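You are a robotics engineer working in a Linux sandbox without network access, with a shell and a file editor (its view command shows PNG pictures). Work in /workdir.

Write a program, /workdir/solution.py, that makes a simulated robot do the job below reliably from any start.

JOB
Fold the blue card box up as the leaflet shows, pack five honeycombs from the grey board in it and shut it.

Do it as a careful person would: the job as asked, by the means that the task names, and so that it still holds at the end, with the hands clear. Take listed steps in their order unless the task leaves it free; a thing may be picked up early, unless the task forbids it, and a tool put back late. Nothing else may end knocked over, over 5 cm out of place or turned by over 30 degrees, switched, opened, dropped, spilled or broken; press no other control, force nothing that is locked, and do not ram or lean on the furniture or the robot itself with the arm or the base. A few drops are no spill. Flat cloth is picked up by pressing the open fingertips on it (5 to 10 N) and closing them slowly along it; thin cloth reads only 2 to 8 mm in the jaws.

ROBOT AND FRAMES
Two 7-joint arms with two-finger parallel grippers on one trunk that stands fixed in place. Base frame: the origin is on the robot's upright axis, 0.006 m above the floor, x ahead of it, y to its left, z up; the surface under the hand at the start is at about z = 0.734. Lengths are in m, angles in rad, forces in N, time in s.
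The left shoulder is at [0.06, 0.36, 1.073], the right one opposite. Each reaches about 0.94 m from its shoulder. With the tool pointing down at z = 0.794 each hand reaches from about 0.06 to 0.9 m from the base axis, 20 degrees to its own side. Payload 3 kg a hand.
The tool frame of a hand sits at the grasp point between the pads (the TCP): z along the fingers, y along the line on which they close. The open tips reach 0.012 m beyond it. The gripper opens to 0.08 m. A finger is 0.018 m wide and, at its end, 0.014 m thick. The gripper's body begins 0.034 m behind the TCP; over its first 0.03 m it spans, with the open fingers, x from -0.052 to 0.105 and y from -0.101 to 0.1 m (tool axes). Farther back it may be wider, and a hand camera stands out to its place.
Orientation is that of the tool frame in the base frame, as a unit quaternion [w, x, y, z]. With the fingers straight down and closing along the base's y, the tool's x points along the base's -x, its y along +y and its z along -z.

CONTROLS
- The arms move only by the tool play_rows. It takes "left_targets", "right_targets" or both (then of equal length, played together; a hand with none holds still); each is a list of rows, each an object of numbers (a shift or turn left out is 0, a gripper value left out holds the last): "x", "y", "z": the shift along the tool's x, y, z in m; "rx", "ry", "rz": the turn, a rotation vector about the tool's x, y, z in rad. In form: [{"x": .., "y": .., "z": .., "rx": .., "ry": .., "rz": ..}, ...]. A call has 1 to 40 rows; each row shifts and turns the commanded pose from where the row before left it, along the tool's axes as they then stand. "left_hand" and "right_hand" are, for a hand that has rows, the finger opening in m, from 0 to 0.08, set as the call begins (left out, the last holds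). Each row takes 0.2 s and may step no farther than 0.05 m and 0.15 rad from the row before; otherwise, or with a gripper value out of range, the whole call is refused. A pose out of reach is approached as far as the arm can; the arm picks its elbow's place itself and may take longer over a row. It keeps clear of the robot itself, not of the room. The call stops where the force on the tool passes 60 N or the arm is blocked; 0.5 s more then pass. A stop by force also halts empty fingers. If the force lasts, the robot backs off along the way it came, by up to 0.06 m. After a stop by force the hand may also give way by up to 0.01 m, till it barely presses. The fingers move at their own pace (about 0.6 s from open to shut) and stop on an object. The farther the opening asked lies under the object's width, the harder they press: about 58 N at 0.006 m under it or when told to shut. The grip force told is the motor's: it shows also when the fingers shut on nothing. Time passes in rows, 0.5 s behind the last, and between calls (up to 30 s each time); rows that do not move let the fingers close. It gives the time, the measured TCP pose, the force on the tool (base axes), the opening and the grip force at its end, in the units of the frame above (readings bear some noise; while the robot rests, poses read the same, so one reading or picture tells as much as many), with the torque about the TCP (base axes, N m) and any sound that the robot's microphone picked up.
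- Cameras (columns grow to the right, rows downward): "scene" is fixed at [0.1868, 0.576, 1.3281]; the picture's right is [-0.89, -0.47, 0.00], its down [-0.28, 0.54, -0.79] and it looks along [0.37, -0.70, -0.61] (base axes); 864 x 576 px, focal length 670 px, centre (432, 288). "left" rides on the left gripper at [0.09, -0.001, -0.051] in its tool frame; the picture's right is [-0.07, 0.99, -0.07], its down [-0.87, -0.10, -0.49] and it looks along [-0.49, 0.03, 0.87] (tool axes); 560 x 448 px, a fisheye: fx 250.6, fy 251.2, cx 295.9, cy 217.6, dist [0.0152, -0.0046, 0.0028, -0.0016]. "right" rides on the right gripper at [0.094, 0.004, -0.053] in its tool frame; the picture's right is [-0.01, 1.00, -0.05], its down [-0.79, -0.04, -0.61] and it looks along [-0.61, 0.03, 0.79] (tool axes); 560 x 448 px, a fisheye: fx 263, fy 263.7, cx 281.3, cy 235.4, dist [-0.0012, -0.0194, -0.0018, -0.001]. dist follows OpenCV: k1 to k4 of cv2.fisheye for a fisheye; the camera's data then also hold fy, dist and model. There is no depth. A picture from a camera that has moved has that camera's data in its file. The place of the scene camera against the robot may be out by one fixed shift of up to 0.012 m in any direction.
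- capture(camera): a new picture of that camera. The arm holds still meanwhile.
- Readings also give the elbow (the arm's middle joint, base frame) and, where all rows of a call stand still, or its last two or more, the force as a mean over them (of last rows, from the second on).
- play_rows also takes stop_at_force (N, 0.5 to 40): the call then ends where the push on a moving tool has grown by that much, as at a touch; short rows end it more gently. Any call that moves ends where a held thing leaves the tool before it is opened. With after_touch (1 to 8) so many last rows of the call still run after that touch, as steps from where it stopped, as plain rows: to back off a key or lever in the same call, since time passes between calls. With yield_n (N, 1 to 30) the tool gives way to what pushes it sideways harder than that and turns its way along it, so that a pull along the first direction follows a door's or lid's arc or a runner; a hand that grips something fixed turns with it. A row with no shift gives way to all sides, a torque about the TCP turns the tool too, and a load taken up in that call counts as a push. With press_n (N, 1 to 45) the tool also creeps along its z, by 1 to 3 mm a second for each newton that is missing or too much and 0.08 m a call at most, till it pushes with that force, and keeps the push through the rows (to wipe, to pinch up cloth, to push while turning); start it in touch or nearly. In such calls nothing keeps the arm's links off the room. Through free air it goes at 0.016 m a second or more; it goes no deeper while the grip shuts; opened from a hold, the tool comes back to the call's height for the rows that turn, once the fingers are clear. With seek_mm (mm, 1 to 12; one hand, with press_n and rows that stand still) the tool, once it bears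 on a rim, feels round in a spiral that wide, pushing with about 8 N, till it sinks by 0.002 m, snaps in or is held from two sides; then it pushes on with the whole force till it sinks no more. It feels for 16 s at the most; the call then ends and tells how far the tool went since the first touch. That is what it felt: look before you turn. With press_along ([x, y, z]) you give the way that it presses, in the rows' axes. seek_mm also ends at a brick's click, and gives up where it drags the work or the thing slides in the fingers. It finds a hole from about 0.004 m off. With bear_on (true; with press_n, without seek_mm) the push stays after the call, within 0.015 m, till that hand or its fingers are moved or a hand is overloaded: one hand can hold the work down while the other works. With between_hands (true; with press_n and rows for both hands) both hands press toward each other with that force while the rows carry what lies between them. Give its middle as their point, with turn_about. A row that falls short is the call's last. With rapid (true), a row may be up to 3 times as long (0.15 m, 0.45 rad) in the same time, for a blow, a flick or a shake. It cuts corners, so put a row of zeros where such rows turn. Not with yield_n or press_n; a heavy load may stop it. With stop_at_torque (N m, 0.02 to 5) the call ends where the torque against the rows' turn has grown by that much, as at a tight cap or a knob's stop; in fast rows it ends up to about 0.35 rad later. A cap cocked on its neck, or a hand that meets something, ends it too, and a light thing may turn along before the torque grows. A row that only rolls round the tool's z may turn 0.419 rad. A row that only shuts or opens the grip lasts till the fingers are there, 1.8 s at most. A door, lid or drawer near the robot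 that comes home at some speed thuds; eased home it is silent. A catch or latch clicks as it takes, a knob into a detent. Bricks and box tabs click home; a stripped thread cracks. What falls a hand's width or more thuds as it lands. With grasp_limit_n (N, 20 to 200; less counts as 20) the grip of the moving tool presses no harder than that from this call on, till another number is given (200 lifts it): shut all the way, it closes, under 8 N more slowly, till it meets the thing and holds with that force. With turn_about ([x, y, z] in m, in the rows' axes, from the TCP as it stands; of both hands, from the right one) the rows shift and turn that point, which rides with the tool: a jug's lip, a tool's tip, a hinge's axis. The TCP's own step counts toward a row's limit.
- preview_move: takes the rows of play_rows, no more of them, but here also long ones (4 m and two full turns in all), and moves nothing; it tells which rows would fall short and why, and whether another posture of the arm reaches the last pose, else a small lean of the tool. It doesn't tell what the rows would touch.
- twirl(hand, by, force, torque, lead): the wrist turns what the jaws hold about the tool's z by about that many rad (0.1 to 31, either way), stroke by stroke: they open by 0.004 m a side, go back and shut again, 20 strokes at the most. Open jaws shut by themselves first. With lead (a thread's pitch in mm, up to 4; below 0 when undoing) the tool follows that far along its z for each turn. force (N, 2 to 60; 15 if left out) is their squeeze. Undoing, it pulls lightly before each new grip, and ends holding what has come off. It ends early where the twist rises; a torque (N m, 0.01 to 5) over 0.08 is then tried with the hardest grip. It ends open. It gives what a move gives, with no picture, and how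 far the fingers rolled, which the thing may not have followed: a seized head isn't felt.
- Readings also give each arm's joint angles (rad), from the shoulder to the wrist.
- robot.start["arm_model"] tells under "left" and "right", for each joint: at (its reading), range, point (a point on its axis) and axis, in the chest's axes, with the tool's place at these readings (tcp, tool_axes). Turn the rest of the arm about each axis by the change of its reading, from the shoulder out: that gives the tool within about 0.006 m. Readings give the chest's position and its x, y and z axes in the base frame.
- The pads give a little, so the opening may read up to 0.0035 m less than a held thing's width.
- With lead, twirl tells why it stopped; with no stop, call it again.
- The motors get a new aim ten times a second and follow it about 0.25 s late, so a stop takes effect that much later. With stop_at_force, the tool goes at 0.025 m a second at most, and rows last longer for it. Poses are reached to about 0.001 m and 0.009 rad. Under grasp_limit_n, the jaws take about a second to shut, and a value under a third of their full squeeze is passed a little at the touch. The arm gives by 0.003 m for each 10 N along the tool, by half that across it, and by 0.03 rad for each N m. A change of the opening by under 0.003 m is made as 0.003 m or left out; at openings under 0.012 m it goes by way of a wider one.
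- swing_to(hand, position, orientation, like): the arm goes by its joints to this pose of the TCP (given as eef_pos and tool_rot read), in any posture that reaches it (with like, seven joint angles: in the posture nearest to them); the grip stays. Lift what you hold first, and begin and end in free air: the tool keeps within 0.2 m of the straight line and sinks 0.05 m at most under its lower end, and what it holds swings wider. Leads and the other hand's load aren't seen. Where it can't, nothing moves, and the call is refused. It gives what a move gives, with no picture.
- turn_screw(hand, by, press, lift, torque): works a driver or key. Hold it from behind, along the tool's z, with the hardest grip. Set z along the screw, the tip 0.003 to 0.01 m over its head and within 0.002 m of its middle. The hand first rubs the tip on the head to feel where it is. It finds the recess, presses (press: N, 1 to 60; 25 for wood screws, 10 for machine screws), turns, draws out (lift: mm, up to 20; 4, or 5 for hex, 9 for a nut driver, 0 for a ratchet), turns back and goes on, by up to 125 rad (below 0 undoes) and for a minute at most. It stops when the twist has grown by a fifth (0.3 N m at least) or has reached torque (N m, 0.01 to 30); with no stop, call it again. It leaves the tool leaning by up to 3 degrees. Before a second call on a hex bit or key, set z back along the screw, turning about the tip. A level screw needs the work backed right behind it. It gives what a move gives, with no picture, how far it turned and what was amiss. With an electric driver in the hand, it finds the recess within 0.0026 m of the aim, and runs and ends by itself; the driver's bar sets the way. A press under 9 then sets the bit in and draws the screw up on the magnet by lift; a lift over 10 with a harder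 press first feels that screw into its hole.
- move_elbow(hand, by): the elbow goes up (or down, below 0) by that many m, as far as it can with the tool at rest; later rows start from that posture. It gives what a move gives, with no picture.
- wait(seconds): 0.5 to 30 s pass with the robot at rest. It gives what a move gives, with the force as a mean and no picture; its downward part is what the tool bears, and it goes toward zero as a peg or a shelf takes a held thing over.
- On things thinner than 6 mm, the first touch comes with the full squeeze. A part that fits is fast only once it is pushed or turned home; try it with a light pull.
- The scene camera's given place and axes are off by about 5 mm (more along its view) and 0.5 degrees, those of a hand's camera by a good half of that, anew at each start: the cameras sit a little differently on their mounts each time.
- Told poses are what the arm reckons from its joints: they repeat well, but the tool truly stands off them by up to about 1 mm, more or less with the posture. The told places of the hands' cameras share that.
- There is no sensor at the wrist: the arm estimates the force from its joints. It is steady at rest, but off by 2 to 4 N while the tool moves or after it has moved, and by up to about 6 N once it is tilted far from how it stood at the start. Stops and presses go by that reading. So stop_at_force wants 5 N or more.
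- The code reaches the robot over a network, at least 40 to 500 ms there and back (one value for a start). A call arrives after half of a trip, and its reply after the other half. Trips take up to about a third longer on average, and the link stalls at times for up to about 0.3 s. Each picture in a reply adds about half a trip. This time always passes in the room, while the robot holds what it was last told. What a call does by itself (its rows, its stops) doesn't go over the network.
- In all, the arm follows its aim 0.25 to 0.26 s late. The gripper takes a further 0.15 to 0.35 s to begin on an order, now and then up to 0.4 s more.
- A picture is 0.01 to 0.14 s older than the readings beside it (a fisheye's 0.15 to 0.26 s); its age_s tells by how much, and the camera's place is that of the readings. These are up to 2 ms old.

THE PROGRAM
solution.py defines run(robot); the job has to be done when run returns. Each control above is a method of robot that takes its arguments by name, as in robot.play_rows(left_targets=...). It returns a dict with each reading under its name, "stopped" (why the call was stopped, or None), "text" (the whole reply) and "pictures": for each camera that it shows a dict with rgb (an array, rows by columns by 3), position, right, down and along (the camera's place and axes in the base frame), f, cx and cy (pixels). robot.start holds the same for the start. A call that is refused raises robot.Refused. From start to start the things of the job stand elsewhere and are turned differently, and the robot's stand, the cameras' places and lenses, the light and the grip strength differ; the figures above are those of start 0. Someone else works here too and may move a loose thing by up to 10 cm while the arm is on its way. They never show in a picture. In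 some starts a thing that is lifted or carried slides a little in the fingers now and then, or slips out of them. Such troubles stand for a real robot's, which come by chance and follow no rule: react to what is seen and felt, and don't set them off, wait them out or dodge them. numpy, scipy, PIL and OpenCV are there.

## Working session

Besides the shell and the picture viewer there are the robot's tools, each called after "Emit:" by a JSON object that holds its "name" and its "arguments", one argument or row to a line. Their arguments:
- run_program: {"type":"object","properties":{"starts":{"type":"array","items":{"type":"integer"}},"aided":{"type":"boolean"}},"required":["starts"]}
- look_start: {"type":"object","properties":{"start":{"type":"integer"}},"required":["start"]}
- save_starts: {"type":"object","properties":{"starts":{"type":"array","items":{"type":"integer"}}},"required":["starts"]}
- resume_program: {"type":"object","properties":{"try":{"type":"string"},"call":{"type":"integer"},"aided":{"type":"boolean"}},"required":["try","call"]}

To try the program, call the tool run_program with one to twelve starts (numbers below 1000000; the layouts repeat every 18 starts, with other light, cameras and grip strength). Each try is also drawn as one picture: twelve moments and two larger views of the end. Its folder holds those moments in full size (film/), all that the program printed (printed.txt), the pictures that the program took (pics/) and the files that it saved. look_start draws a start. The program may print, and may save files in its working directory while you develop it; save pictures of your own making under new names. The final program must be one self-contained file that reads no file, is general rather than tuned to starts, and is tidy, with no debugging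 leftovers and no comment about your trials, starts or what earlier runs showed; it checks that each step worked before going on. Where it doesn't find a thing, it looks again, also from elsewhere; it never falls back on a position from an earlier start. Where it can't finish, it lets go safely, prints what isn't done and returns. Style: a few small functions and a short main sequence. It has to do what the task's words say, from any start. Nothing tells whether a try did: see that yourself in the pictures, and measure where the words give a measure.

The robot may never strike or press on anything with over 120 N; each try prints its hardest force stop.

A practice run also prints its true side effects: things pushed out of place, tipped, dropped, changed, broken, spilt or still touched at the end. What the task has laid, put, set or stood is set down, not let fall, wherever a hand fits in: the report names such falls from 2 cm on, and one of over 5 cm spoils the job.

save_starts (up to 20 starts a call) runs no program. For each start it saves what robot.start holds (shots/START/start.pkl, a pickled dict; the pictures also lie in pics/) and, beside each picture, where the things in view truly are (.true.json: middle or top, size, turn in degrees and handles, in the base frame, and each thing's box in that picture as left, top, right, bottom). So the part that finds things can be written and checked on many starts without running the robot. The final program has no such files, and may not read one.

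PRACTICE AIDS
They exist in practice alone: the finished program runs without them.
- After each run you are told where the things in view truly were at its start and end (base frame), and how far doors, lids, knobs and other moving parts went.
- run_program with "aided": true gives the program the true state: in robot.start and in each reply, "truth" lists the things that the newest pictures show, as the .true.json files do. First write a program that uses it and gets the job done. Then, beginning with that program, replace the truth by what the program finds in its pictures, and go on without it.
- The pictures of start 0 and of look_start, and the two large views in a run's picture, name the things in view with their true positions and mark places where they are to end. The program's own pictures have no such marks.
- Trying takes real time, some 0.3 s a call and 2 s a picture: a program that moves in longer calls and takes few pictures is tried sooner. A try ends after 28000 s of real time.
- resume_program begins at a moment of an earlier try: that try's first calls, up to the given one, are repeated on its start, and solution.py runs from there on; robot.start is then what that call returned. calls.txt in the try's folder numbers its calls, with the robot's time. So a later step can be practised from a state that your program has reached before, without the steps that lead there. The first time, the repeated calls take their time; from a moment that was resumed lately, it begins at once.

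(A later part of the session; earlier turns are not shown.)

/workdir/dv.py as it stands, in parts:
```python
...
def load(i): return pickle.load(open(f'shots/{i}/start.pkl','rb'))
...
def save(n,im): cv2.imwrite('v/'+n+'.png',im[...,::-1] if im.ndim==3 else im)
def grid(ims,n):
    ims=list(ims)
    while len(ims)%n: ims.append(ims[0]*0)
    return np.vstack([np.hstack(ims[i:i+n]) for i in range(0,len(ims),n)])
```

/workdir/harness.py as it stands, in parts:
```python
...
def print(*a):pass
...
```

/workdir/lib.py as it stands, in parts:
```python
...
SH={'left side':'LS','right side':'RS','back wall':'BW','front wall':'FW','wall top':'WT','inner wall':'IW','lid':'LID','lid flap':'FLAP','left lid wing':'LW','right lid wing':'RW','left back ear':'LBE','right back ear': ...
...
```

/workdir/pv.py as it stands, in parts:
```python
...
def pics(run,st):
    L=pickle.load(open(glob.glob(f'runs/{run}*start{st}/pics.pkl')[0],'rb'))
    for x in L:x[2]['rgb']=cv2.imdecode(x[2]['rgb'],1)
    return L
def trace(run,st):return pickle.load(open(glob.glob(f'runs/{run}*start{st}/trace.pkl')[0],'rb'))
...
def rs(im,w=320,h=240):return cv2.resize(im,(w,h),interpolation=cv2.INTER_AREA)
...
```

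```bash
cd /workdir && cat harness.py ed.py sm.py pv.py t35.py looks.py; diff -r src src_064; ls runs | tail -20
```

```text
# ---- dev harness
import sys,pickle,glob,time,traceback
sys.path.insert(0,'/workdir');import kin
from lib import SH
np.set_printoptions(precision=1,suppress=True,linewidth=200)
OUT=[];TRACE=[];PICS=[]
def say(*a): OUT.append(' '.join(map(str,a)));open('dev.txt','w').write('\n'.join(OUT)+'\n')
class Spy:
    def __init__(s,robot):
        s.r=robot;s.start=robot.start;s.Refused=robot.Refused;s.n=0;s.T={};s.bot=None;s.low=(999,);s.last=robot.start;s.note(robot.start)
        s.arms={h:kin.Arm(pickle.load(open('/workdir/shots/11/start.pkl','rb')),h) for h in HANDS}
    def note(s,r):
        s.fresh={}
        for t in r.get('truth') or []:
            if t['name'].startswith('blue'):s.T[t['name'][14:]]=s.fresh[t['name'][14:]]=t
    def angles(s,T=None): return {SH[k]:round(t['now']) for k,t in (s.T if T is None else T).items() if 'now' in t}
    def err(s):
        if '' not in s.T:return ''
        t=s.T[''];return s.bot.local(pose(np.array(t['centre'])*1000-1.5*Z))[:3,3],round(float((t['yaw']-s.bot.place[3]+180)%360-180),1)
    def __getattr__(s,name):
        def call(**k):
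            r=getattr(s.r,name)(**k);s.n+=1;s.note(r)
            st=[f'{f.name}:{f.lineno}' for f in traceback.extract_stack() if f.name not in('call','play','move','ease','run','fold','persist','<lambda>','wrap','<listcomp>') and 'solution' in f.filename]
            if name=='capture':
                p=dict(r['pictures'][k['camera']]);p['rgb']=cv2.imencode('.png',p['rgb'])[1];PICS.append((s.n,k['camera'],p,s.bot.place.copy(),dict(s.bot.folds),dict(s.bot.mounts),dict(s.T),[t for t in r.get('truth') or [] if t['name']=='honeycomb']));return r
            s.last=r;c=kin.clearance(s.arms,{h:r[h+'_joint angles'] for h in HANDS});s.low=min(s.low,(*c,s.n))
            ex={k:v for k,v in r.items() if not any(w in k for w in('eef','tool_rot','ft_force','torque','width','gripper_force','joint','elbow','chest','text','truth','pictures','stopped','mean force','still press','so far')) and k!='t'}
            if r['stopped'] and 'as much as was asked' not in r['stopped']:ex['stopped']=r['stopped'][:130]
            if ex:say('  !',s.n,st[-1],str(ex)[:260])
            s.bot.told=r;R=s.bot.frame[:3,:3]
            TRACE.append(dict(n=s.n,t=r['t'],st=st,A=s.angles(s.fresh),err=s.err(),stop=bool(r['stopped']),hands=[h for h in HANDS if h+'_targets' in k],tip={h:s.bot.tip(h) for h in HANDS},F={h:R.T@r[h+'_ft_force'] for h in HANDS},W={h:r[h+'_width']*1000 for h in HANDS},dev={h:R.T@(s.bot.measured(h)-s.bot.aims[h])[:3,3] for h in HANDS},q={h:r[h+'_joint angles'] for h in HANDS},c=c,combs=[(s.bot.local(pose(np.array(t['centre'])*1000))[:3,3],t['yaw']-s.bot.place[3],t['tilt']) for t in r.get('truth') or [] if t['name']=='honeycomb']))
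            return r
        return call
def logged(name,fmt):
    f=globals()[name]
    def wrap(*a,**k):
        try:r=f(*a,**k)
        except Stuck as e:say('  X',name,a[0].robot.n,str(e)[:60],[f'{f.name}:{f.lineno}' for f in traceback.extract_tb(e.__traceback__) if f.name not in('wrap','fold','move','ease','play')]);raise
        m=fmt(r,*a)
        if m:say('  ',name,m)
        return r
    globals()[name]=wrap
for n in 'slide','drag':logged(n,lambda r,b,g:f'{b.robot.n} to {b.place.round()} err {b.robot.err()[0]} {b.robot.err()[1]}')
logged('gauge',lambda r,b,g:'' if max(abs(b.folds[k]-g[k]) for k in g)<10 else f'{r} {b.robot.n} {[b.folds[k] for k in g]}')
logged('secure',lambda r,b,*a:'' if np.abs(b.robot.err()[0][:2]).max()<2.2 else f'{b.robot.n} {b.robot.err()[0]} {b.robot.err()[1]}')
for n in 'fold','pack','calibrate':logged(n,lambda *a:'')
_un=Bot.unmoved
def unmoved(b,t):
    r=_un(b,t)
    if not r:say('  MOVED?',b.robot.n,*b.robot.err())
    return r
Bot.unmoved=unmoved
def print(*a):pass
STAGES=[('survey',survey),('slide',lambda b:0),('calib',lambda b:persist(b,3,calibrate))]+[(list(s[3])[0],lambda b,s=s:persist(b,4,fold,*s)) for s in FOLDS]+[('pack',lambda b:persist(b,15,pack)),('shut',lambda b:persist(b,4,fold,*SHUT))]
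def run(robot):
    spy=Spy(robot);bot=spy.bot=Bot(spy)
    if FIRST:
        S=[pickle.load(open(f,'rb')) for f in glob.glob(f'/workdir/runs/{RUN}*/state{FIRST}.pkl')];s=min(S,key=lambda s:min(abs(s['t']-robot.start['t']),5)*4+np.linalg.norm(s['p']-bot.aims[LEFT]))
        bot.place,bot.folds,bot.holds,spy.T,spy.n=s['place'],s['folds'],s['holds'],s['T'],s['n'];bot.mounts.update(s['mounts']);bot.tints=s.get('tints',bot.tints);bot.pin=next((h[1] for h in FOLDS if s.get('pin') and np.allclose(h[1][1],s['pin'][1])),None);bot.table=Table.__new__(Table);bot.table.__dict__=s['table']
    try:
        for i,(name,f) in list(enumerate(STAGES))[FIRST:LAST+1]:
            old=spy.angles();spy.low=(999,)
            try:f(bot)
            finally:say(i,name,'call',spy.n,'t',round(spy.last['t']),'err',*spy.err(),' '.join(f'{k}={v}' for k,v in spy.angles().items() if abs(v-old.get(k,0))>1),'clr',*spy.low)
            pickle.dump(dict(t=spy.last['t'],p=bot.aims[LEFT],n=spy.n,place=bot.place,folds=bot.folds,holds=bot.holds,mounts=bot.mounts,tints=bot.tints,pin=bot.pin,T=spy.T,table=bot.table.__dict__),open(f'state{i+1}.pkl','wb'))
    except Exception as e:
        say('FAILED',repr(e)[:75],[f'{f.name}:{f.lineno}' for f in traceback.extract_tb(e.__traceback__)][1:]);print(OUT[-1][:30]);bot.see('scene',*HANDS)
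    finally:pickle.dump(TRACE,open('trace.pkl','wb'));pickle.dump(PICS,open('pics.pkl','wb'))
import glob
def sub(a,b):
    fs=[f for f in sorted(glob.glob('/workdir/src/*.py')) if a in open(f).read()]
    assert len(fs)==1 and open(fs[0]).read().count(a)==1,(a[:60],fs)
    s=open(fs[0]).read();open(fs[0],'w').write(s.replace(a,b))
def func(name,new):
    "replace a top-level def/class or a method"
    import re
    for f in sorted(glob.glob('/workdir/src/*.py')):
        s=open(f).read();m=re.search(r'^( *)(def|class) '+name+r'\b.*\n(?:(?:\1 +.*)?\n)*',s,re.M)
        if m:
            old=m.group(0).rstrip('\n');t=s.replace(old,new.strip('\n'));open(f,'w').write(re.sub(r'\n{4,}','\n\n\n',t));return
    raise KeyError(name)
import sys,glob,re
for d in sorted(glob.glob(f'runs/{sys.argv[1]}_*')):
    st=int(d.split('start')[1]);print('==',st,'layout',st%18);low=(999,'');ang={};worst=0
    for l in open(d+'/dev.txt'):
        l=l.rstrip()
        if l[0].isdigit():
            m=re.search(r'clr (-?\d+)(.*)',l);low=min(low,(int(m[1]),m[2]+' st'+l.split()[0]));ang.update(re.findall(r'(\w+)=(-?\d+)',l));last=l.split('err')[0]
        elif 'held thing' in l and 'latch' in l or "'click, click'" in l and 'latch' in l: pass
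        elif l.startswith('   slide') or l.startswith('   drag'):
            e=re.search(r'err \[(.*)\]',l)[1].split()
            if max(abs(float(x)) for x in e)>6:print(l)
        elif l.startswith('   secure'):
            e=re.search(r'\[(.*)\]',l)[1].split()
            if max(abs(float(x)) for x in e[:2])>3.5:print(l)
        else:print(re.sub(r"stopped in row \d+ |\{'stopped': '|; the comm.*|\(the readings.*",'',l)[:170])
    print('  ',last,'clr',*low,' '.join(f'{k}={v}' for k,v in ang.items() if not 85<=int(v)<=95))
import pickle,cv2,glob,sys,numpy as np
from dv import grid,save,load
import prog as P
np.set_printoptions(precision=1,suppress=True,linewidth=220)
def pics(run,st):
    L=pickle.load(open(glob.glob(f'runs/{run}*start{st}/pics.pkl')[0],'rb'))
    for x in L:x[2]['rgb']=cv2.imdecode(x[2]['rgb'],1)
    return L
def trace(run,st):return pickle.load(open(glob.glob(f'runs/{run}*start{st}/trace.pkl')[0],'rb'))
def layers(rgb,t=None):
    c,_,w=P.colours(rgb,t or []);return np.dstack([w*255,np.maximum(-c,0)*150+w*160+np.maximum(c,0)*120,np.maximum(c,0)*255]).astype(np.uint8)
def rs(im,w=320,h=240):return cv2.resize(im,(w,h),interpolation=cv2.INTER_AREA)
def show(run,st,a=0,b=9999):
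    old={};le=0
    for r in trace(run,st):
        if a<=r['n']<=b:
            print(r['n'],round(r['t']),r['st'][-1],'S'*r['stop'],*[f"{h[0]} {r['tip'][h]} F{r['F'][h].round().astype(int)} w{r['W'][h]:.0f}" for h in r['hands']],' '.join(f'{k}={v}' for k,v in r['A'].items() if abs(v-old.get(k,0))>1),*(('e',*r['err']) if r['err'] and np.linalg.norm(r['err'][0]-le)>1.5 else ''));le=r['err'][0] if r['err'] and np.linalg.norm(r['err'][0]-le)>1.5 else le
            old.update({k:v for k,v in r['A'].items() if abs(v-old.get(k,0))>1})
if __name__=='__main__':show(sys.argv[1],*map(int,sys.argv[2:]))
import pv,sys,prog as P,numpy as np,cv2
from dv import *
run,st=sys.argv[1],int(sys.argv[2]);L=pv.pics(run,st);TI={c:[] for c in('scene','left','right')};ims=[]
for x in L[:12]:P.colours(x[2]['rgb'],TI[x[1]])
for x in L:
    if x[0] in map(int,sys.argv[3:]):
        v=P.View(x[1],x[2],x[5],TI);im=np.uint8(255*(x[2]['rgb']/255)**.6);la=pv.layers(x[2]['rgb'],TI[x[1]])
        for r,c in v.pixels(P.carry(P.level(*x[3]),P.edges(x[4])[0])).T:
            if abs(r)<3000 and abs(c)<3000:cv2.circle(la,(round(c),round(r)),1,(255,0,0),-1)
        ims+=[pv.rs(im,320,250),pv.rs(la,320,250)]
save('a',grid(ims,4))
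import pv,numpy as np,pickle,prog as P,glob
TI={}
def groups(pat):
    G=[]
    for d in sorted(glob.glob(f'runs/{pat}_*')):
        run,st=d[5:8],int(d.split('start')[1]);L=pv.pics(run,st)
        TI[st]={c:[] for c in('scene','left','right')}
        for x in L[:12]:P.colours(x[2]['rgb'],TI[st][x[1]])
        for i,x in enumerate(L):
            if x[1]=='scene' and '' in x[6]:
                g=[x]
                for y in L[i+1:i+3]:
                    if y[0]==g[-1][0]+1 and y[1]!='scene':g.append(y)
                    else:break
                t=g[-1][6][''];pl=x[3];true=np.r_[np.array(t['centre'][:2])*1000,pl[2],pl[3]+(t['yaw']-pl[3]+180)%360-180]
                if x[4]:G.append(dict(st=st,n=x[0],g=g,place=pl,folds=x[4],true=true,T=g[-1][6]))
    return G
def views(g):return [P.View(x[1],x[2],dict(x[5]),TI[g['st']]) for x in g['g']]
def err(p,t):return np.r_[P.turn(P.Z,-t[3])[:2]@(p-t)[:3],p[3]-t[3]]
def stage(f):return len(f)-('floor' in f),f.get('floor',0)>0,f.get('back',0)//30
060_start13
061_start4
062_start0
062_start1
062_start11
062_start13
062_start14
062_start15
062_start3
062_start5
062_start6
062_start8
063_start15
064_start11
064_start12
064_start15
064_start16
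064_start17
064_start3
064_start6
```

```bash
cd /workdir; python sm.py 064 | cut -c1-190; echo; sed -n '/^10 /,$p' runs/064_start16/dev.txt | cut -c1-170 | head -40
```

```text
== 11 layout 11
  ! 188 latch:730 (left hand): the force on the tool passed its limit at 60 N 
  X fold 198 (left hand): the force on the tool passed i ['fold_front:718', 'latch:730']
  ! 208 fold_front:703 {'heard': 'click, click'}
  MOVED? 334 [-1.9  2.9 11.4] -0.5
  MOVED? 345 [-2.2  0.7 13.4] 0.4
   secure 499 [-0.4 -4.4 -0.6] 0.5
   15 shut call 522 t 1263  clr 11  edge edge 184 st7 
== 12 layout 12
   gauge True 107 [73]
   gauge True 247 [47]
   gauge True 272 [6, 42]
   gauge False 332 [41]
   gauge False 344 [38]
   15 shut call 512 t 1257  clr 10  edge edge 198 st7 WT=84
== 15 layout 15
  ! 185 latch:727 (left hand): the force on the tool passed its limit at 60 N 
   gauge False 197 [33]
  X fold 197 (left hand): the force on the tool passed i ['fold_front:718', 'latch:727']
   secure 205 [-0.7 -3.7  0.9] -0.5
   15 shut call 502 t 1091  clr 6  wrist l7 325 st11 
== 16 layout 16
   gauge True 93 [73]
  ! 130 relax:398 (right hand): the force on the tool passed its limit at 60 N 
  X secure 130 (right hand): the force on the tool passed  ['secure:592', 'release:412', 'relax:398']
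  X fold 130 (right hand): the force on the tool passed  ['secure:592', 'release:412', 'relax:398']
  ! 188 latch:730 (left hand): the force on the tool passed its limit at 60 N 
   gauge False 198 [39]
  X fold 198 (left hand): the force on the tool passed i ['fold_front:718', 'latch:730']
  MOVED? 357 [-12.8  -1.5  -0.9] -3.7
  MOVED? 368 [-11.1   0.6  -0.9] -3.9
  MOVED? 379 [-9.8  4.7 -0.9] -3.8
  MOVED? 391 [-10.5   7.2  -0.9] -3.6
  MOVED? 402 [-10.3   6.4  -0.9] -3.6
  MOVED? 413 [-10.3   6.3  -0.9] -3.7
  MOVED? 424 [-10.6   6.   -0.9] -3.8
  MOVED? 435 [-10.5   5.9  -0.9] -3.9
   secure 446 [-10.7   6.8  -0.9] -3.9
  X pack 474 the fingers came down on something ['pack:848', 'move_comb:819']
   15 shut call 604 t 1274  clr -7  l7 wrist 590 st15 
== 17 layout 17
  ! 122 fold_back_ears:675 (left hand): the held thing left the tool
   secure 452 [-3.   4.   0.1] -1.0
   15 shut call 475 t 1027  clr 11  edge edge 184 st7 
== 3 layout 3
   secure 307 [-0.2  3.6 13.5] 0.4
   15 shut call 500 t 1068  clr 6  edge bump 336 st13 
== 6 layout 6
   secure 294 [-1.6  4.3 13.9] -0.5
   secure 481 [-2.4 -3.6 -0.1] -1.1
   15 shut call 504 t 1075  clr 12  edge edge 209 st7 WT=84

10 left wing call 309 t 698 err [-1.8  3.4 11.1] -0.3 LW=95 clr 39 edge edge 298
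   secure 320 [-1.3  2.6 14.1] -0.1
11 right wing call 333 t 751 err [-1.3  2.6 14.1] -0.1 BW=11 RW=93 clr 24 edge bump 311
   secure 335 [-1.3  2.6 14.1] -0.1
12 flap call 345 t 783 err [-1.3  2.6 14.1] -0.1 FLAP=94 clr 59 edge l6 343
  MOVED? 357 [-12.8  -1.5  -0.9] -3.7
  MOVED? 368 [-11.1   0.6  -0.9] -3.9
  MOVED? 379 [-9.8  4.7 -0.9] -3.8
  MOVED? 391 [-10.5   7.2  -0.9] -3.6
  MOVED? 402 [-10.3   6.4  -0.9] -3.6
  MOVED? 413 [-10.3   6.3  -0.9] -3.7
  MOVED? 424 [-10.6   6.   -0.9] -3.8
  MOVED? 435 [-10.5   5.9  -0.9] -3.9
   secure 446 [-10.7   6.8  -0.9] -3.9
13 back call 460 t 978 err [-8.6  6.1 -0.9] -4.9 BW=38 FLAP=56 clr 5 edge l7 452
  X pack 474 the fingers came down on something ['pack:848', 'move_comb:819']
14 pack call 576 t 1207 err [-2.1 -1.3 -0.9] -1.0  clr 27 edge wrist 528
15 shut call 604 t 1274 err [-0.8 -2.2 -0.9] 0.8 BW=87 LID=91 FLAP=88 clr -7 l7 wrist 590
```

```bash
cd /workdir && python - <<'E'
import pv
L=pv.pics('064',16)
for x in L:
    if 340<x[0]<372:print(x[0],x[1],x[3].round(1),{k:v for k,v in x[4].items() if k in('front','top','inner','back','flap','floor','left side','right side','left wing','right wing')})
E
python t35.py 064 16 349 350 351 352 361 362 363
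```

```text
342 left [534.8  72.2 731.4  -9.9] {'floor': 9, 'right side': 76, 'left side': 73, 'top': 88, 'inner': 92, 'front': 87, 'flap': 33, 'back': 9, 'left wing': 90, 'right wing': 90}
344 scene [534.8  72.2 731.4  -9.9] {'floor': 9, 'right side': 76, 'left side': 73, 'top': 88, 'inner': 92, 'front': 87, 'flap': 33, 'back': 9, 'left wing': 90, 'right wing': 90}
345 left [534.8  72.2 731.4  -9.9] {'floor': 9, 'right side': 76, 'left side': 73, 'top': 88, 'inner': 92, 'front': 87, 'flap': 33, 'back': 9, 'left wing': 90, 'right wing': 90}
349 scene [534.8  72.2 731.4  -9.9] {'floor': 0, 'right side': 76, 'left side': 73, 'top': 88, 'inner': 92, 'front': 87, 'flap': 92, 'back': 9, 'left wing': 90, 'right wing': 90}
350 right [534.8  72.2 731.4  -9.9] {'floor': 0, 'right side': 76, 'left side': 73, 'top': 88, 'inner': 92, 'front': 87, 'flap': 92, 'back': 9, 'left wing': 90, 'right wing': 90}
351 left [534.8  72.2 731.4  -9.9] {'floor': 0, 'right side': 76, 'left side': 73, 'top': 88, 'inner': 92, 'front': 87, 'flap': 92, 'back': 9, 'left wing': 90, 'right wing': 90}
356 scene [546.9  73.1 731.4  -6.3] {'floor': 0, 'right side': 76, 'left side': 73, 'top': 88, 'inner': 92, 'front': 87, 'flap': 92, 'back': 9, 'left wing': 90, 'right wing': 90}
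357 left [546.9  73.1 731.4  -6.3] {'floor': 0, 'right side': 76, 'left side': 73, 'top': 88, 'inner': 92, 'front': 87, 'flap': 92, 'back': 9, 'left wing': 90, 'right wing': 90}
361 scene [546.9  73.1 731.4  -6.3] {'floor': 0, 'right side': 76, 'left side': 73, 'top': 88, 'inner': 92, 'front': 87, 'flap': 92, 'back': 9, 'left wing': 90, 'right wing': 90}
362 right [546.9  73.1 731.4  -6.3] {'floor': 0, 'right side': 76, 'left side': 73, 'top': 88, 'inner': 92, 'front': 87, 'flap': 92, 'back': 9, 'left wing': 90, 'right wing': 90}
363 left [546.9  73.1 731.4  -6.3] {'floor': 0, 'right side': 76, 'left side': 73, 'top': 88, 'inner': 92, 'front': 87, 'flap': 92, 'back': 9, 'left wing': 90, 'right wing': 90}
367 scene [544.   70.2 731.4  -6.1] {'floor': 0, 'right side': 76, 'left side': 73, 'top': 88, 'inner': 92, 'front': 87, 'flap': 92, 'back': 9, 'left wing': 90, 'right wing': 90}
368 left [544.   70.2 731.4  -6.1] {'floor': 0, 'right side': 76, 'left side': 73, 'top': 88, 'inner': 92, 'front': 87, 'flap': 92, 'back': 9, 'left wing': 90, 'right wing': 90}
```

View /workdir/v/a.png

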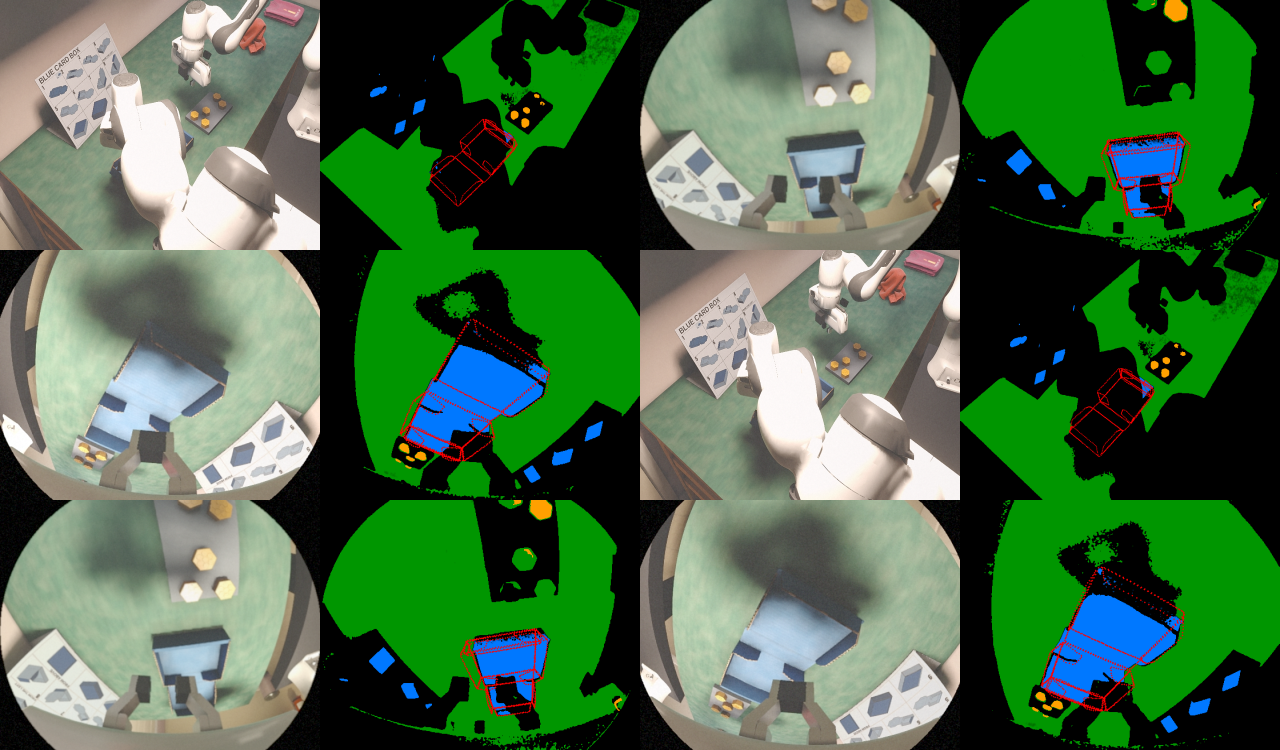

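```bash
cd /workdir && python - <<'E'
import pickle,glob
from lib import SH
print(SH)
for d in sorted(glob.glob('runs/064_*')):
  for k in (8,13,14):
    s=pickle.load(open(d+f'/state{k}.pkl','rb'))
    print(d[5:],k,' '.join(f"{SH[k]}={round(t['now'])}" for k,t in s['T'].items() if 'now' in t))
  print('   ',s['folds'])
E
python t35.py 064 12 330 331 332 342 343 344
```

```text
{'left side': 'LS', 'right side': 'RS', 'back wall': 'BW', 'front wall': 'FW', 'wall top': 'WT', 'inner wall': 'IW', 'lid': 'LID', 'lid flap': 'FLAP', 'left lid wing': 'LW', 'right lid wing': 'RW', 'left back ear': 'LBE', 'right back ear': 'RBE', 'left front ear': 'LFE', 'right front ear': 'RFE'}
064_start11 8 LBE=89 BW=0 LW=0 LID=0 LS=90 RBE=89 RW=0 FLAP=0 RS=89 RFE=90 LFE=90 FW=89 WT=86 IW=93
064_start11 13 LBE=89 BW=11 LW=94 LID=0 LS=90 RBE=89 RW=93 FLAP=94 RS=90 RFE=90 LFE=90 FW=89 WT=86 IW=93
064_start11 14 LBE=89 BW=37 LW=94 LID=0 LS=90 RBE=89 RW=93 FLAP=56 RS=90 RFE=90 LFE=90 FW=89 WT=86 IW=93
    {'floor': 0, 'right side': 85, 'left side': 85, 'left back ear': 90, 'right back ear': 90, 'left front ear': 76, 'right front ear': 76, 'top': 88, 'inner': 92, 'front': 84, 'flap': 60, 'back': 38, 'left wing': 90, 'right wing': 90}
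064_start12 8 BW=0 LBE=87 LID=0 RBE=89 LS=89 LW=0 RS=89 RW=0 FW=89 LFE=90 IW=95 WT=84 RFE=90 FLAP=0
064_start12 13 BW=8 LBE=87 LID=0 RBE=89 LS=89 LW=94 RS=89 RW=93 FW=89 LFE=90 IW=95 WT=84 RFE=90 FLAP=96
064_start12 14 BW=38 LBE=87 LID=0 RBE=89 LS=89 LW=94 RS=89 RW=93 FW=89 LFE=90 IW=95 WT=84 RFE=90 FLAP=54
    {'floor': 0, 'right side': 85, 'left side': 73, 'left back ear': 90, 'right back ear': 90, 'left front ear': 76, 'right front ear': 76, 'top': 88, 'inner': 92, 'front': 87, 'flap': 60, 'back': 38, 'left wing': 90, 'right wing': 90}
064_start15 8 BW=0 RS=89 LS=89 FW=89 WT=90 RBE=88 LBE=81 RFE=90 LFE=90 LID=0 RW=0 LW=1 IW=90 FLAP=0
064_start15 13 BW=8 RS=89 LS=89 FW=89 WT=90 RBE=89 LBE=88 RFE=90 LFE=90 LID=0 RW=93 LW=92 IW=90 FLAP=95
064_start15 14 BW=37 RS=89 LS=89 FW=89 WT=90 RBE=89 LBE=88 RFE=90 LFE=90 LID=3 RW=93 LW=92 IW=90 FLAP=55
    {'floor': 0, 'right side': 85, 'left side': 85, 'left back ear': 90, 'right back ear': 90, 'left front ear': 76, 'right front ear': 76, 'top': 88, 'inner': 92, 'front': 81, 'flap': 60, 'back': 38, 'left wing': 90, 'right wing': 90}
064_start16 8 LS=89 LFE=90 FW=89 LBE=88 WT=87 BW=0 IW=92 RS=89 RBE=89 RW=0 RFE=90 LID=0 LW=1 FLAP=0
064_start16 13 LS=89 LFE=90 FW=89 LBE=88 WT=87 BW=11 IW=92 RS=90 RBE=89 RW=93 RFE=90 LID=0 LW=95 FLAP=94
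064_start16 14 LS=89 LFE=90 FW=89 LBE=89 WT=87 BW=38 IW=92 RS=90 RBE=89 RW=93 RFE=90 LID=0 LW=95 FLAP=56
    {'floor': 0, 'right side': 76, 'left side': 73, 'left back ear': 90, 'right back ear': 90, 'left front ear': 76, 'right front ear': 76, 'top': 88, 'inner': 92, 'front': 87, 'flap': 54, 'back': 38, 'left wing': 90, 'right wing': 90}
064_start17 8 LBE=87 LS=90 BW=0 LW=0 LFE=90 LID=0 FW=89 RBE=90 RS=89 WT=92 IW=88 RW=0 RFE=90 FLAP=0
064_start17 13 LBE=87 LS=90 BW=10 LW=95 LFE=90 LID=0 FW=89 RBE=90 RS=90 WT=92 IW=88 RW=94 RFE=90 FLAP=96
064_start17 14 LBE=87 LS=90 BW=36 LW=95 LFE=90 LID=0 FW=89 RBE=90 RS=90 WT=92 IW=88 RW=94 RFE=90 FLAP=56
    {'floor': 0, 'right side': 85, 'left side': 85, 'left back ear': 90, 'right back ear': 90, 'left front ear': 76, 'right front ear': 76, 'top': 88, 'inner': 92, 'front': 81, 'flap': 54, 'back': 38, 'left wing': 90, 'right wing': 90}
064_start3 8 RS=89 RBE=90 RFE=90 RW=0 BW=0 FW=89 WT=89 IW=90 LID=0 LBE=89 LS=90 LFE=90 FLAP=0 LW=0
064_start3 13 RS=90 RBE=90 RFE=90 RW=94 BW=10 FW=89 WT=89 IW=90 LID=0 LBE=89 LS=90 LFE=90 FLAP=96 LW=95
064_start3 14 RS=90 RBE=90 RFE=90 RW=94 BW=37 FW=89 WT=89 IW=90 LID=0 LBE=89 LS=90 LFE=90 FLAP=56 LW=95
    {'floor': 0, 'right side': 85, 'left side': 85, 'left back ear': 90, 'right back ear': 90, 'left front ear': 76, 'right front ear': 76, 'top': 88, 'inner': 92, 'front': 84, 'flap': 60, 'back': 38, 'left wing': 90, 'right wing': 90}
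064_start6 8 RFE=90 RS=89 WT=84 FW=89 IW=95 RBE=89 LFE=90 RW=0 LID=0 BW=0 FLAP=0 LW=0 LS=89 LBE=89
064_start6 13 RFE=90 RS=89 WT=84 FW=89 IW=95 RBE=88 LFE=90 RW=94 LID=0 BW=13 FLAP=95 LW=93 LS=89 LBE=89
064_start6 14 RFE=90 RS=89 WT=84 FW=89 IW=95 RBE=89 LFE=90 RW=94 LID=0 BW=37 FLAP=55 LW=93 LS=89 LBE=89
    {'floor': 0, 'right side': 85, 'left side': 85, 'left back ear': 90, 'right back ear': 90, 'left front ear': 76, 'right front ear': 76, 'top': 88, 'inner': 92, 'front': 87, 'flap': 57, 'back': 38, 'left wing': 90, 'right wing': 90}
```

View /workdir/v/a.png

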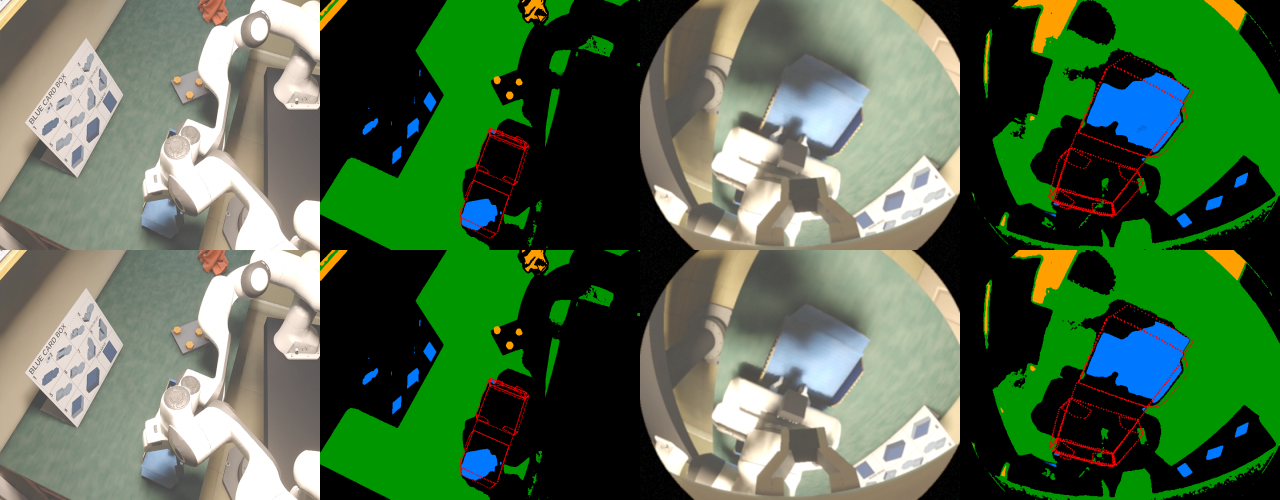

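```bash
cd /workdir && python pv.py 064 12 320 358 | cut -c1-150; echo; python pv.py 064 12 238 274 | cut -c1-150 | grep -E "FLAP|BW"; echo; python pv.py 064 16 334 344 | cut -c1-150
```

```text
323 794 crease:640  l [ -0.5 322.8  53.9] F[ 2 -1  0] w0 BW=8 FLAP=33 LW=94 LBE=87 RBE=89 RW=93 LS=89 RS=89 IW=95 e [-0.7 -2.1 11.2] 1.1
324 797 crease:641  l [ -0.9 322.5  18.9] F[ 2 -1  0] w0 
325 804 crease:642  l [ -0.3 246.2   9.5] F[1 0 0] w0 
326 812 wait:380  
327 818 crease:644  l [ -0.4 308.6  73. ] F[ 2 -2 -1] w0 FLAP=31
328 819 rise:429  l [ -0.6 308.8 120.6] F[1 0 0] w0 
330 823 withdraw:439  l [-44.8 229.9 189.2] F[ 1 -1  0] w0 
335 830 crease:640  l [  0.5 322.8  52.8] F[ 0 -2  1] w0 
336 833 crease:641  l [  0.6 322.1  17.8] F[ 0 -1  1] w0 
337 841 crease:642  l [  0.2 246.2   9.1] F[ 0 -1  1] w0 
338 848 wait:380  
339 854 crease:644  l [ -0.1 307.8  72.8] F[ 1 -1 -1] w0 
340 855 rise:429  l [  0.3 309.  119.7] F[1 0 0] w0 
342 858 withdraw:439  l [-45.5 230.  189.2] F[1 0 0] w0 
347 865 crease:640  l [  0.1 323.3  52.1] F[ 0 -1  1] w0 
348 868 crease:641  l [ -0.2 322.7  16.6] F[0 0 1] w0 
349 876 crease:642  l [  0.7 247.2   9.2] F[3 3 4] w0 FLAP=160
350 884 wait:380  
351 889 crease:644  l [  0.4 308.3  72.2] F[ 0 -1  0] w0 FLAP=96
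352 890 rise:429  l [ -0.1 308.1 119.9] F[ 1  0 -1] w0 
354 893 withdraw:439  l [-45.5 230.  188.3] F[2 0 0] w0 
357 896 relax:398  r [-18. 150.   6.] F[-4 -5 15] w26 
358 898 rise:429  r [-18.4 149.6 113. ] F[-2  1 -1] w26 BW=10 WT=84 e [-1.3 -4.2  0.2] 1.1

240 601 crease:642  l [  0.4 287.3  26. ] F[1 4 3] w0 FLAP=66 e [-0.1 -5.1  0.2] 0.2
242 606 crease:644  l [  0.3 303.5  73.8] F[ 1 -1 -1] w0 FLAP=35
261 641 fold_back:760  l [ 51.  273.4  16.3] F[0 2 2] w29 FLAP=40
262 644 fold_back:761  l [ 51.1 269.6  17.9] F[ 0 -1  7] w3 FLAP=67
263 652 fold_back:764  l [ 50.  108.4 203.2] F[1 3 6] w3 FLAP=10 LID=14
264 654 fold_back:764  l [ 49.8  89.1 205.8] F[0 2 6] w3 FLAP=6
266 662 fold_back:766  l [ 50.7 270.5  17.8] F[ 0 -3 12] w3 FLAP=66 LID=-1
267 664 fold_back:767  l [ 51.1 270.5  17.8] F[2 0 1] w28 FLAP=33
268 669 fold_back:768  l [ -0.3 199.4 228.6] F[0 0 0] w28 BW=6

336 757 crease:640  l [  0.8 325.9  51.5] F[0 0 0] w0 BW=11 FLAP=30 LW=95 LBE=88 RBE=89 RW=93 LS=89 RS=90 e [-1.3  2.6 14.1] -0.1
337 759 crease:641  l [  0.9 325.8  16.8] F[ 1  2 -1] w0 
338 767 crease:642  l [  1.2 248.7  11.4] F[0 4 1] w0 FLAP=159
339 775 wait:380  
340 780 crease:644  l [  1.1 308.9  74.4] F[ 0  0 -1] w0 FLAP=94
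341 781 rise:429  l [  0.9 308.5 120.2] F[ 0  1 -1] w0 
343 783 withdraw:439  l [-39.7 230.6 189.7] F[-1  1 -1] w0 
```

```bash
cd /workdir && python - <<'E'
import pv,numpy as np
for st in 11,15,16,3,17:
    T=pv.trace('064',st);print('==',st)
    n0=[r['n'] for r in T if r['st'][-1].startswith('latch')][0]
    for r in T:
        if n0-2<=r['n']<n0+7:print(r['n'],round(r['t'],1),r['st'][-1],'S'*r['stop'],'L',r['tip']['left'],r['F']['left'].round().astype(int),'R',r['tip']['right'],r['F']['right'].round().astype(int),{k:v for k,v in r['A'].items() if k in('WT','IW','FW')}.values(),r['c'][0])
E
```

```text
== 11
182 471.8 astride:698  L [-36.1  46.2   4.4] [ 1  4 34] R [ 25.7 -65.8  49.1] [ 0 -2  1] dict_values([71, 3, 90]) 55
183 478.6 fold_front:717  L [-36.1  46.1   4.4] [ 2  4 33] R [ 23.2 -67.2   2.8] [2 2 6] dict_values([60, 89, 97]) 12
184 480.3 latch:727  L [-36.2  45.7   4.4] [ 1  2 34] R [ 22.6 -66.2   3.2] [0 6 0] dict_values([63, 89, 96]) 11
185 482.4 latch:727 S L [-36.   44.9   4.5] [ 1  1 34] R [ 22.2 -70.4   4.3] [1 4 2] dict_values([89, 89, 78]) 13
186 483.4 latch:727  L [-36.   44.9   4.5] [ 1  1 34] R [ 22.2 -70.8   4.7] [-4  4 -6] dict_values([90, 89, 78]) 13
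187 490.3 latch:727  L [-35.7  45.    4.7] [ 2  1 33] R [ 23.5 -74.3   6. ] [-3  1  0] dict_values([90, 111, 70]) 16
188 492.8 latch:730 S L [-36.4  44.2   5. ] [-1  0  0] R [ 24.3 -81.1  10.8] [ 0  0 -1] dict_values([90, 105, 73]) 21
189 494.2 relax:398  L [-32.3  46.6  18.5] [ 0  0 -1] R [ 23.7 -81.1  10.4] [ 0  1 -1] dict_values([90, 104, 75]) 20
190 495.7 rise:429  L [-32.1  46.5  18.3] [ 0 -1 -1] R [ 22.9 -81.3 119.9] [0 0 2] dict_values([75, 104, 90]) 23
== 15
182 435.8 astride:698  L [-33.8  44.6   4.1] [ 1  2 33] R [ 26.6 -65.5  45.4] [ 5 -5  4] dict_values([78, 3, 90]) 53
183 442.4 fold_front:717  L [-33.8  44.4   4.1] [ 0  2 34] R [ 23.8 -66.5   2.9] [ 7 -4 12] dict_values([60, 89, 97]) 13
184 443.5 latch:727  L [-33.8  44.3   4.1] [-1  2 34] R [ 23.9 -65.1   2.8] [5 1 9] dict_values([61, 89, 97]) 12
185 444.7 latch:727 S L [-34.   44.6   4.6] [ 0 -1  2] R [ 24.1 -66.6   3.5] [ 1 -3  3] dict_values([66, 89, 94]) 13
186 445.8 let_go:420 S L [-34.1  44.8   4.8] [ 0 -1  1] R [ 24.  -65.9   3.8] [ 3 -3  1] dict_values([72, 88, 89]) 13
187 448.0 let_go:421  L [-33.7  44.5   5. ] [ 1 -2  2] R [ 24.4 -66.2   4.4] [ 0 -1  0] dict_values([59, 88, 88]) 12
188 449.3 relax:398  L [-32.   48.1  18.8] [ 0 -1  1] R [ 24.9 -66.3   4.5] [ 2 -2  0] dict_values([59, 88, 88]) 15
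189 450.5 rise:429  L [-31.9  48.   18.7] [ 1 -1  1] R [ 25.5 -66.2 120.3] [ 0 -2  1] dict_values([35, 58, 52]) 20
190 451.7 rise:429  L [-32.1  47.5 119.8] [-2  0  0] R [ 25.1 -65.9 120. ] [ 3 -1  0] dict_values([35, 58, 52]) 13
== 16
182 436.7 astride:698  L [-35.9  46.5   4.1] [ 0  4 34] R [ 24.1 -65.2  48.8] [-1 -2  1] dict_values([72, 3, 89]) 57
183 443.4 fold_front:717  L [-35.9  46.4   4.1] [ 0  3 35] R [ 22.6 -67.2   3. ] [1 2 6] dict_values([60, 89, 97]) 13
184 444.4 latch:727  L [-35.9  45.5   4.3] [ 0  2 35] R [ 22.6 -66.1   3.1] [1 6 3] dict_values([63, 89, 96]) 12
185 445.6 latch:727 S L [-35.8  44.4   4.1] [-1  0 36] R [ 22.  -71.4   3.9] [0 3 3] dict_values([89, 89, 78]) 13
186 446.5 latch:727  L [-35.8  44.4   4.1] [ 0  0 36] R [ 22.3 -71.5   4. ] [-3  3 -3] dict_values([90, 89, 78]) 14
187 453.1 latch:727  L [-35.7  44.1   4.2] [ 1  0 34] R [ 23.4 -75.3   5. ] [-2  3 -2] dict_values([90, 112, 68]) 17
188 454.2 latch:730 S L [-36.2  43.9   4.8] [-1  1  2] R [ 23.6 -75.7   5.2] [-1 -1  3] dict_values([92, 88, 73]) 17
189 455.4 relax:398  L [-32.2  45.7  18.7] [ 0  0 -1] R [ 23.4 -75.4   5.2] [-1  0  3] dict_values([92, 88, 74]) 17
190 456.8 rise:429  L [-32.   45.4  18.6] [ 0  0 -1] R [ 23.2 -75.2 119.8] [0 0 1] dict_values([64, 54, 51]) 19
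== 3
196 456.5 astride:698  L [-34.9  46.    4.1] [-3  3 36] R [ 24.6 -65.7  45.3] [ 4 -2  2] dict_values([79, 2, 90]) 53
197 463.1 fold_front:717  L [-34.8  45.7   4.2] [-2  2 35] R [ 22.8 -66.6   2.7] [1 1 8] dict_values([60, 89, 97]) 13
198 464.0 latch:727  L [-34.7  45.2   4.2] [-3  1 36] R [ 23.5 -65.6   3.2] [2 6 5] dict_values([62, 89, 97]) 11
199 465.5 latch:727  L [-34.5  43.8   4.2] [-3 -2 35] R [ 23.5 -70.    3. ] [-1  7  4] dict_values([83, 88, 82]) 12
200 472.1 latch:727  L [-34.5  43.8   4.2] [-3 -1 36] R [ 23.8 -75.6   3.4] [1 1 4] dict_values([90, 109, 71]) 16
201 474.8 latch:730  L [-34.3  42.1   4.3] [-3 -6 37] R [ 22.5 -86.    8. ] [-3 16 -5] dict_values([90, 102, 78]) 20
202 479.2 latch:730  L [-33.9  41.8   4.3] [-3 -6 36] R [ 23.7 -86.3   2.7] [ 1 10  7] dict_values([90, 100, 80]) 22
203 481.3 latch:730  L [-34.1  42.5   4.3] [-2 -4 35] R [ 23.  -76.4   3.1] [ 1 -6  8] dict_values([99, 89, 80]) 15
204 483.3 latch:733  L [-34.1  42.6   4.3] [-2 -4 36] R [ 23.2 -74.8  58.3] [1 0 0] dict_values([80, 99, 89]) 14
== 17
183 425.4 astride:698  L [-35.1  45.9   4.3] [ 3  4 34] R [ 25.9 -66.6  48.6] [ 0 -2  0] dict_values([72, 3, 90]) 56
184 432.0 fold_front:717  L [-35.2  45.7   4.3] [ 2  3 35] R [ 23.6 -67.5   4.1] [1 3 7] dict_values([60, 89, 98]) 11
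185 432.9 latch:727  L [-35.3  45.4   4.3] [ 2  3 34] R [ 23.3 -66.5   3.7] [0 8 4] dict_values([62, 89, 97]) 12
186 434.4 latch:727  L [-35.4  44.6   4.5] [ 2  1 34] R [ 22.5 -70.1   4.1] [-1 10  0] dict_values([85, 90, 80]) 14
187 441.0 latch:727  L [-35.4  44.2   4.5] [ 2  0 34] R [ 22.6 -76.3   4.7] [0 5 0] dict_values([90, 109, 72]) 17
188 443.8 latch:730  L [-35.7  42.4   4.9] [ 1 -4 36] R [ 20.3 -86.1   9.7] [ -8  21 -11] dict_values([90, 110, 70]) 20
189 448.1 latch:730  L [-35.2  41.2   4.4] [ 2 -6 34] R [ 21.5 -86.3   6.4] [-4 10  8] dict_values([90, 104, 77]) 22
190 450.3 latch:730  L [-35.3  41.3   4.4] [ 2 -6 34] R [ 23.9 -76.6   3.5] [-1  0  0] dict_values([99, 89, 80]) 16
191 452.3 latch:733  L [-35.3  41.4   4.4] [ 2 -6 34] R [ 23.4 -75.5  61.8] [-1  0  1] dict_values([80, 99, 90]) 18
```

```bash
cd /workdir && cat > t40.py <<'E'
import pv,numpy as np,cv2,sys,json,glob
from dv import *
ims=[]
for st in map(int,sys.argv[2:]):
    L=[x for x in pv.pics(sys.argv[1],st) if x[1]=='scene']
    J=json.load(open(glob.glob(f'shots/{st}/pics/*scene.true.json')[0]));J=J if isinstance(J,list) else J.get('things',J)
    t=[t for t in J if 'leaflet' in t['name']][0];print({k:v for k,v in t.items()})
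    b=[v for k,v in t.items() if 'box' in k][0];l,tp,r,bo=map(int,b)
    g=lambda x:cv2.cvtColor(x[2]['rgb'],cv2.COLOR_RGB2GRAY)
    m=np.zeros_like(g(L[0]));m[max(tp,0):bo,max(l,0):r]=1
    p=cv2.goodFeaturesToTrack(g(L[1]),40,0.05,8,mask=m);out=[]
    for x in L:
        q,s,e=cv2.calcOpticalFlowPyrLK(g(L[1]),g(x),p,None);ok=(s.ravel()>0)&(e.ravel()<12)
        out.append(f"{x[0]}:{np.median(np.linalg.norm((q-p)[ok],axis=-1)):.0f}" if ok.sum()>4 else f"{x[0]}:-")
    print(st,*out)
E
python t40.py 064 6 15; grep -E "^[0-9]" runs/064_start6/dev.txt | awk '{print $1,$2,$3,$4,$5}' | tr '\n' ';'; echo; grep -E "^[0-9]|drag|slide" runs/064_start15/dev.txt | awk '{print $1,$2,$3,$4,$5}' | tr '\n' ';'
```

```text
{'name': 'box leaflet', 'centre': [0.901, 0.066, 0.867], 'size': [0.42, 0.193, 0.265], 'yaw': -81.0, 'tilt': 0, 'foot_top_z': [0.734, 0.999], 'box': [81, 88, 321, 309]}
6 3:0 8:0 11:0 26:- 40:- 61:- 64:- 70:12 83:12 88:- 94:- 108:- 113:- 123:- 129:- 154:- 159:- 165:12 180:12 185:- 191:12 222:12 227:- 238:- 244:- 257:- 262:- 268:- 282:- 287:- 293:- 306:- 311:- 317:- 331:- 333:- 343:- 348:- 354:- 368:- 373:- 392:- 411:- 430:- 449:- 472:- 479:- 502:-
0 survey call 10 t;1 slide call 10 t;2 calib call 63 t;3 right side call 84;4 left side call 109;5 left back ear call;6 left front ear call;7 front call 223 t;8 flap call 258 t;9 back call 283 t;10 left wing call 307;11 right wing call 332;12 flap call 344 t;13 back call 369 t;14 pack call 476 t;15 shut call 504 t;
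0 survey call 10 t;1 slide call 10 t;slide 20 to [460. 320.;2 calib call 48 t;3 right side call 69;4 left side call 93;5 left back ear call;6 left front ear call;7 front call 223 t;drag 234 to [510. 140.;8 flap call 258 t;9 back call 284 t;10 left wing call 308;11 right wing call 333;12 flap call 345 t;13 back call 371 t;14 pack call 474 t;15 shut call 502 t;Traceback (most recent call last):
  File "/workdir/t40.py", line 7, in <module>
    t=[t for t in J if 'leaflet' in t['name']][0];print({k:v for k,v in t.items()})
      ~~~~~~~~~~~~~~~~~~~~~~~~~~~~~~~~~~~~~~~~^^^
IndexError: list index out of range
```

```bash
cd /workdir && python - <<'E'
import pv,numpy as np,cv2
from dv import *
ims=[]
for st,ns in (6,(11,26,40,61)),(15,(11,21,46,49)):
    L=[x for x in pv.pics('064',st) if x[1]=='scene'];print([x[0] for x in L][:8])
    for x in L[2:6]:
        im=pv.rs(x[2]['rgb'],360,240).copy();cv2.putText(im,str(x[0]),(5,20),0,.7,(255,0,0),2);ims.append(im)
save('a',grid(ims,4))
E
head -8 runs/064_start6/dev.txt | cut -c1-150; python pv.py 064 6 13 40 | cut -c1-170
```

```text
[3, 8, 11, 26, 40, 61, 64, 70]
[3, 8, 11, 25, 46, 49, 55, 68]
0 survey call 10 t 17 err [0.  0.2 1. ] 0.4  clr 254 hand l6 6
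1 slide call 10 t 17 err [0.  0.2 1. ] 0.4  clr 999
   slide 21 to [587. 116. 735. -19.] err [-0.9 -0.2 -0.1] 0.7
   slide 35 to [530. 150. 734. -35.] err [0.8 0.6 0.1] 0.0
2 calib call 63 t 139 err [ 0.8  0.3 -0.1] -0.1  clr 109 l7 hand 43
3 right side call 84 t 192 err [-3.2 -2.7 -0.1] -1.0 RFE=-8 RS=84 RBE=-8 clr 35 edge edge 78
4 left side call 109 t 245 err [ 7.6  1.6 -0.1] -3.0 LFE=-11 LS=86 LBE=-11 clr 34 edge edge 103
   drag 120 to [530. 150. 735. -35.] err [-1.4  0.2 -0.1] 0.0
14 30 slide:562  l [121.6 145.   54.3] F[0 1 1] w0 
15 32 slide:562  r [ -94.2 -150.8   55.6] F[-1  1  1] w0 
16 37 touch:374 S l [121.5 144.4   1. ] F[-1  1  0] w0 
17 41 touch:374 S r [ -94.3 -150.7    1.1] F[1 1 1] w0 
18 51 slide:566  l [210.1 -48.7   1.9] F[0 1 0] w0 r [ -97.3 -218.1    1.9] F[1 2 0] w0  e [  44.2 -123.8    1. ] -25.6
19 60 slide:566  l [ 234.5 -163.9    1.2] F[ 2  1 -1] w0 r [-112.2 -112.5    1.8] F[-2 -1 -1] w0  e [  57.6 -123.4    1. ] -62.6
20 61 slide:566  l [ 232.  -163.7    1.6] F[1 0 0] w0 r [-112.9  -99.5    1.7] F[-2  1 -2] w0  e [  56.4 -117.8    1. ] -64.6
21 62 slide:568  l [121.4 143.3  30.1] F[-1  1 -1] w0 r [ -94.2 -151.6   30.3] F[ 0  1 -2] w0  e [-0.9 -0.2 -0.1] 0.7
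22 63 rise:429  r [ -94.3 -152.7  120.7] F[-1  0  0] w0 
23 65 rise:429  l [121.7 143.  120.6] F[-1  2 -1] w0 
24 68 withdraw:439  r [  55.  -165.7  189.7] F[-1  1  0] w0 
25 72 withdraw:439  l [-75.1 223.  189.8] F[1 1 0] w0 
29 78 slide:562  l [-121.8  143.2   55.6] F[-2  0  1] w0  e [ 0.6  0.2 -0.1] 0.1
30 81 slide:562  r [  93.6 -151.8   56. ] F[-2  1  0] w0 
31 86 touch:374 S l [-121.8  143.2   -0.1] F[-1  0  2] w0 
32 91 touch:374 S r [  94.1 -152.6   -0.2] F[-1  0  1] w0 
33 100 slide:566  l [-131.7  179.7    0.3] F[-1  0  0] w0 r [ -16.2 -151.     0.9] F[ 0 -1  0] w0  e [-59.7  14.1  -0.1] -15.9
34 100 slide:566  l [-132.3  182.     0.8] F[-1 -1  1] w0 r [ -21.8 -151.2    0.9] F[1 0 0] w0  e [-62.3  15.4  -0.1] -16.9
35 102 slide:568  l [-122.8  143.1   30.5] F[ 0  1 -1] w0 r [  93.5 -152.    30.1] F[-1  0  0] w0  e [0.8 0.6 0.1] 0.0
36 103 rise:429  r [  93.7 -153.3  120.7] F[0 0 0] w0 
37 104 rise:429  l [-122.2  142.3  120. ] F[0 0 0] w0 
38 107 withdraw:439  r [ 100.3 -144.   189.9] F[ 0  0 -1] w0 
39 108 withdraw:439  l [-135.4  192.4  190.4] F[ 0  0 -2] w0 
```

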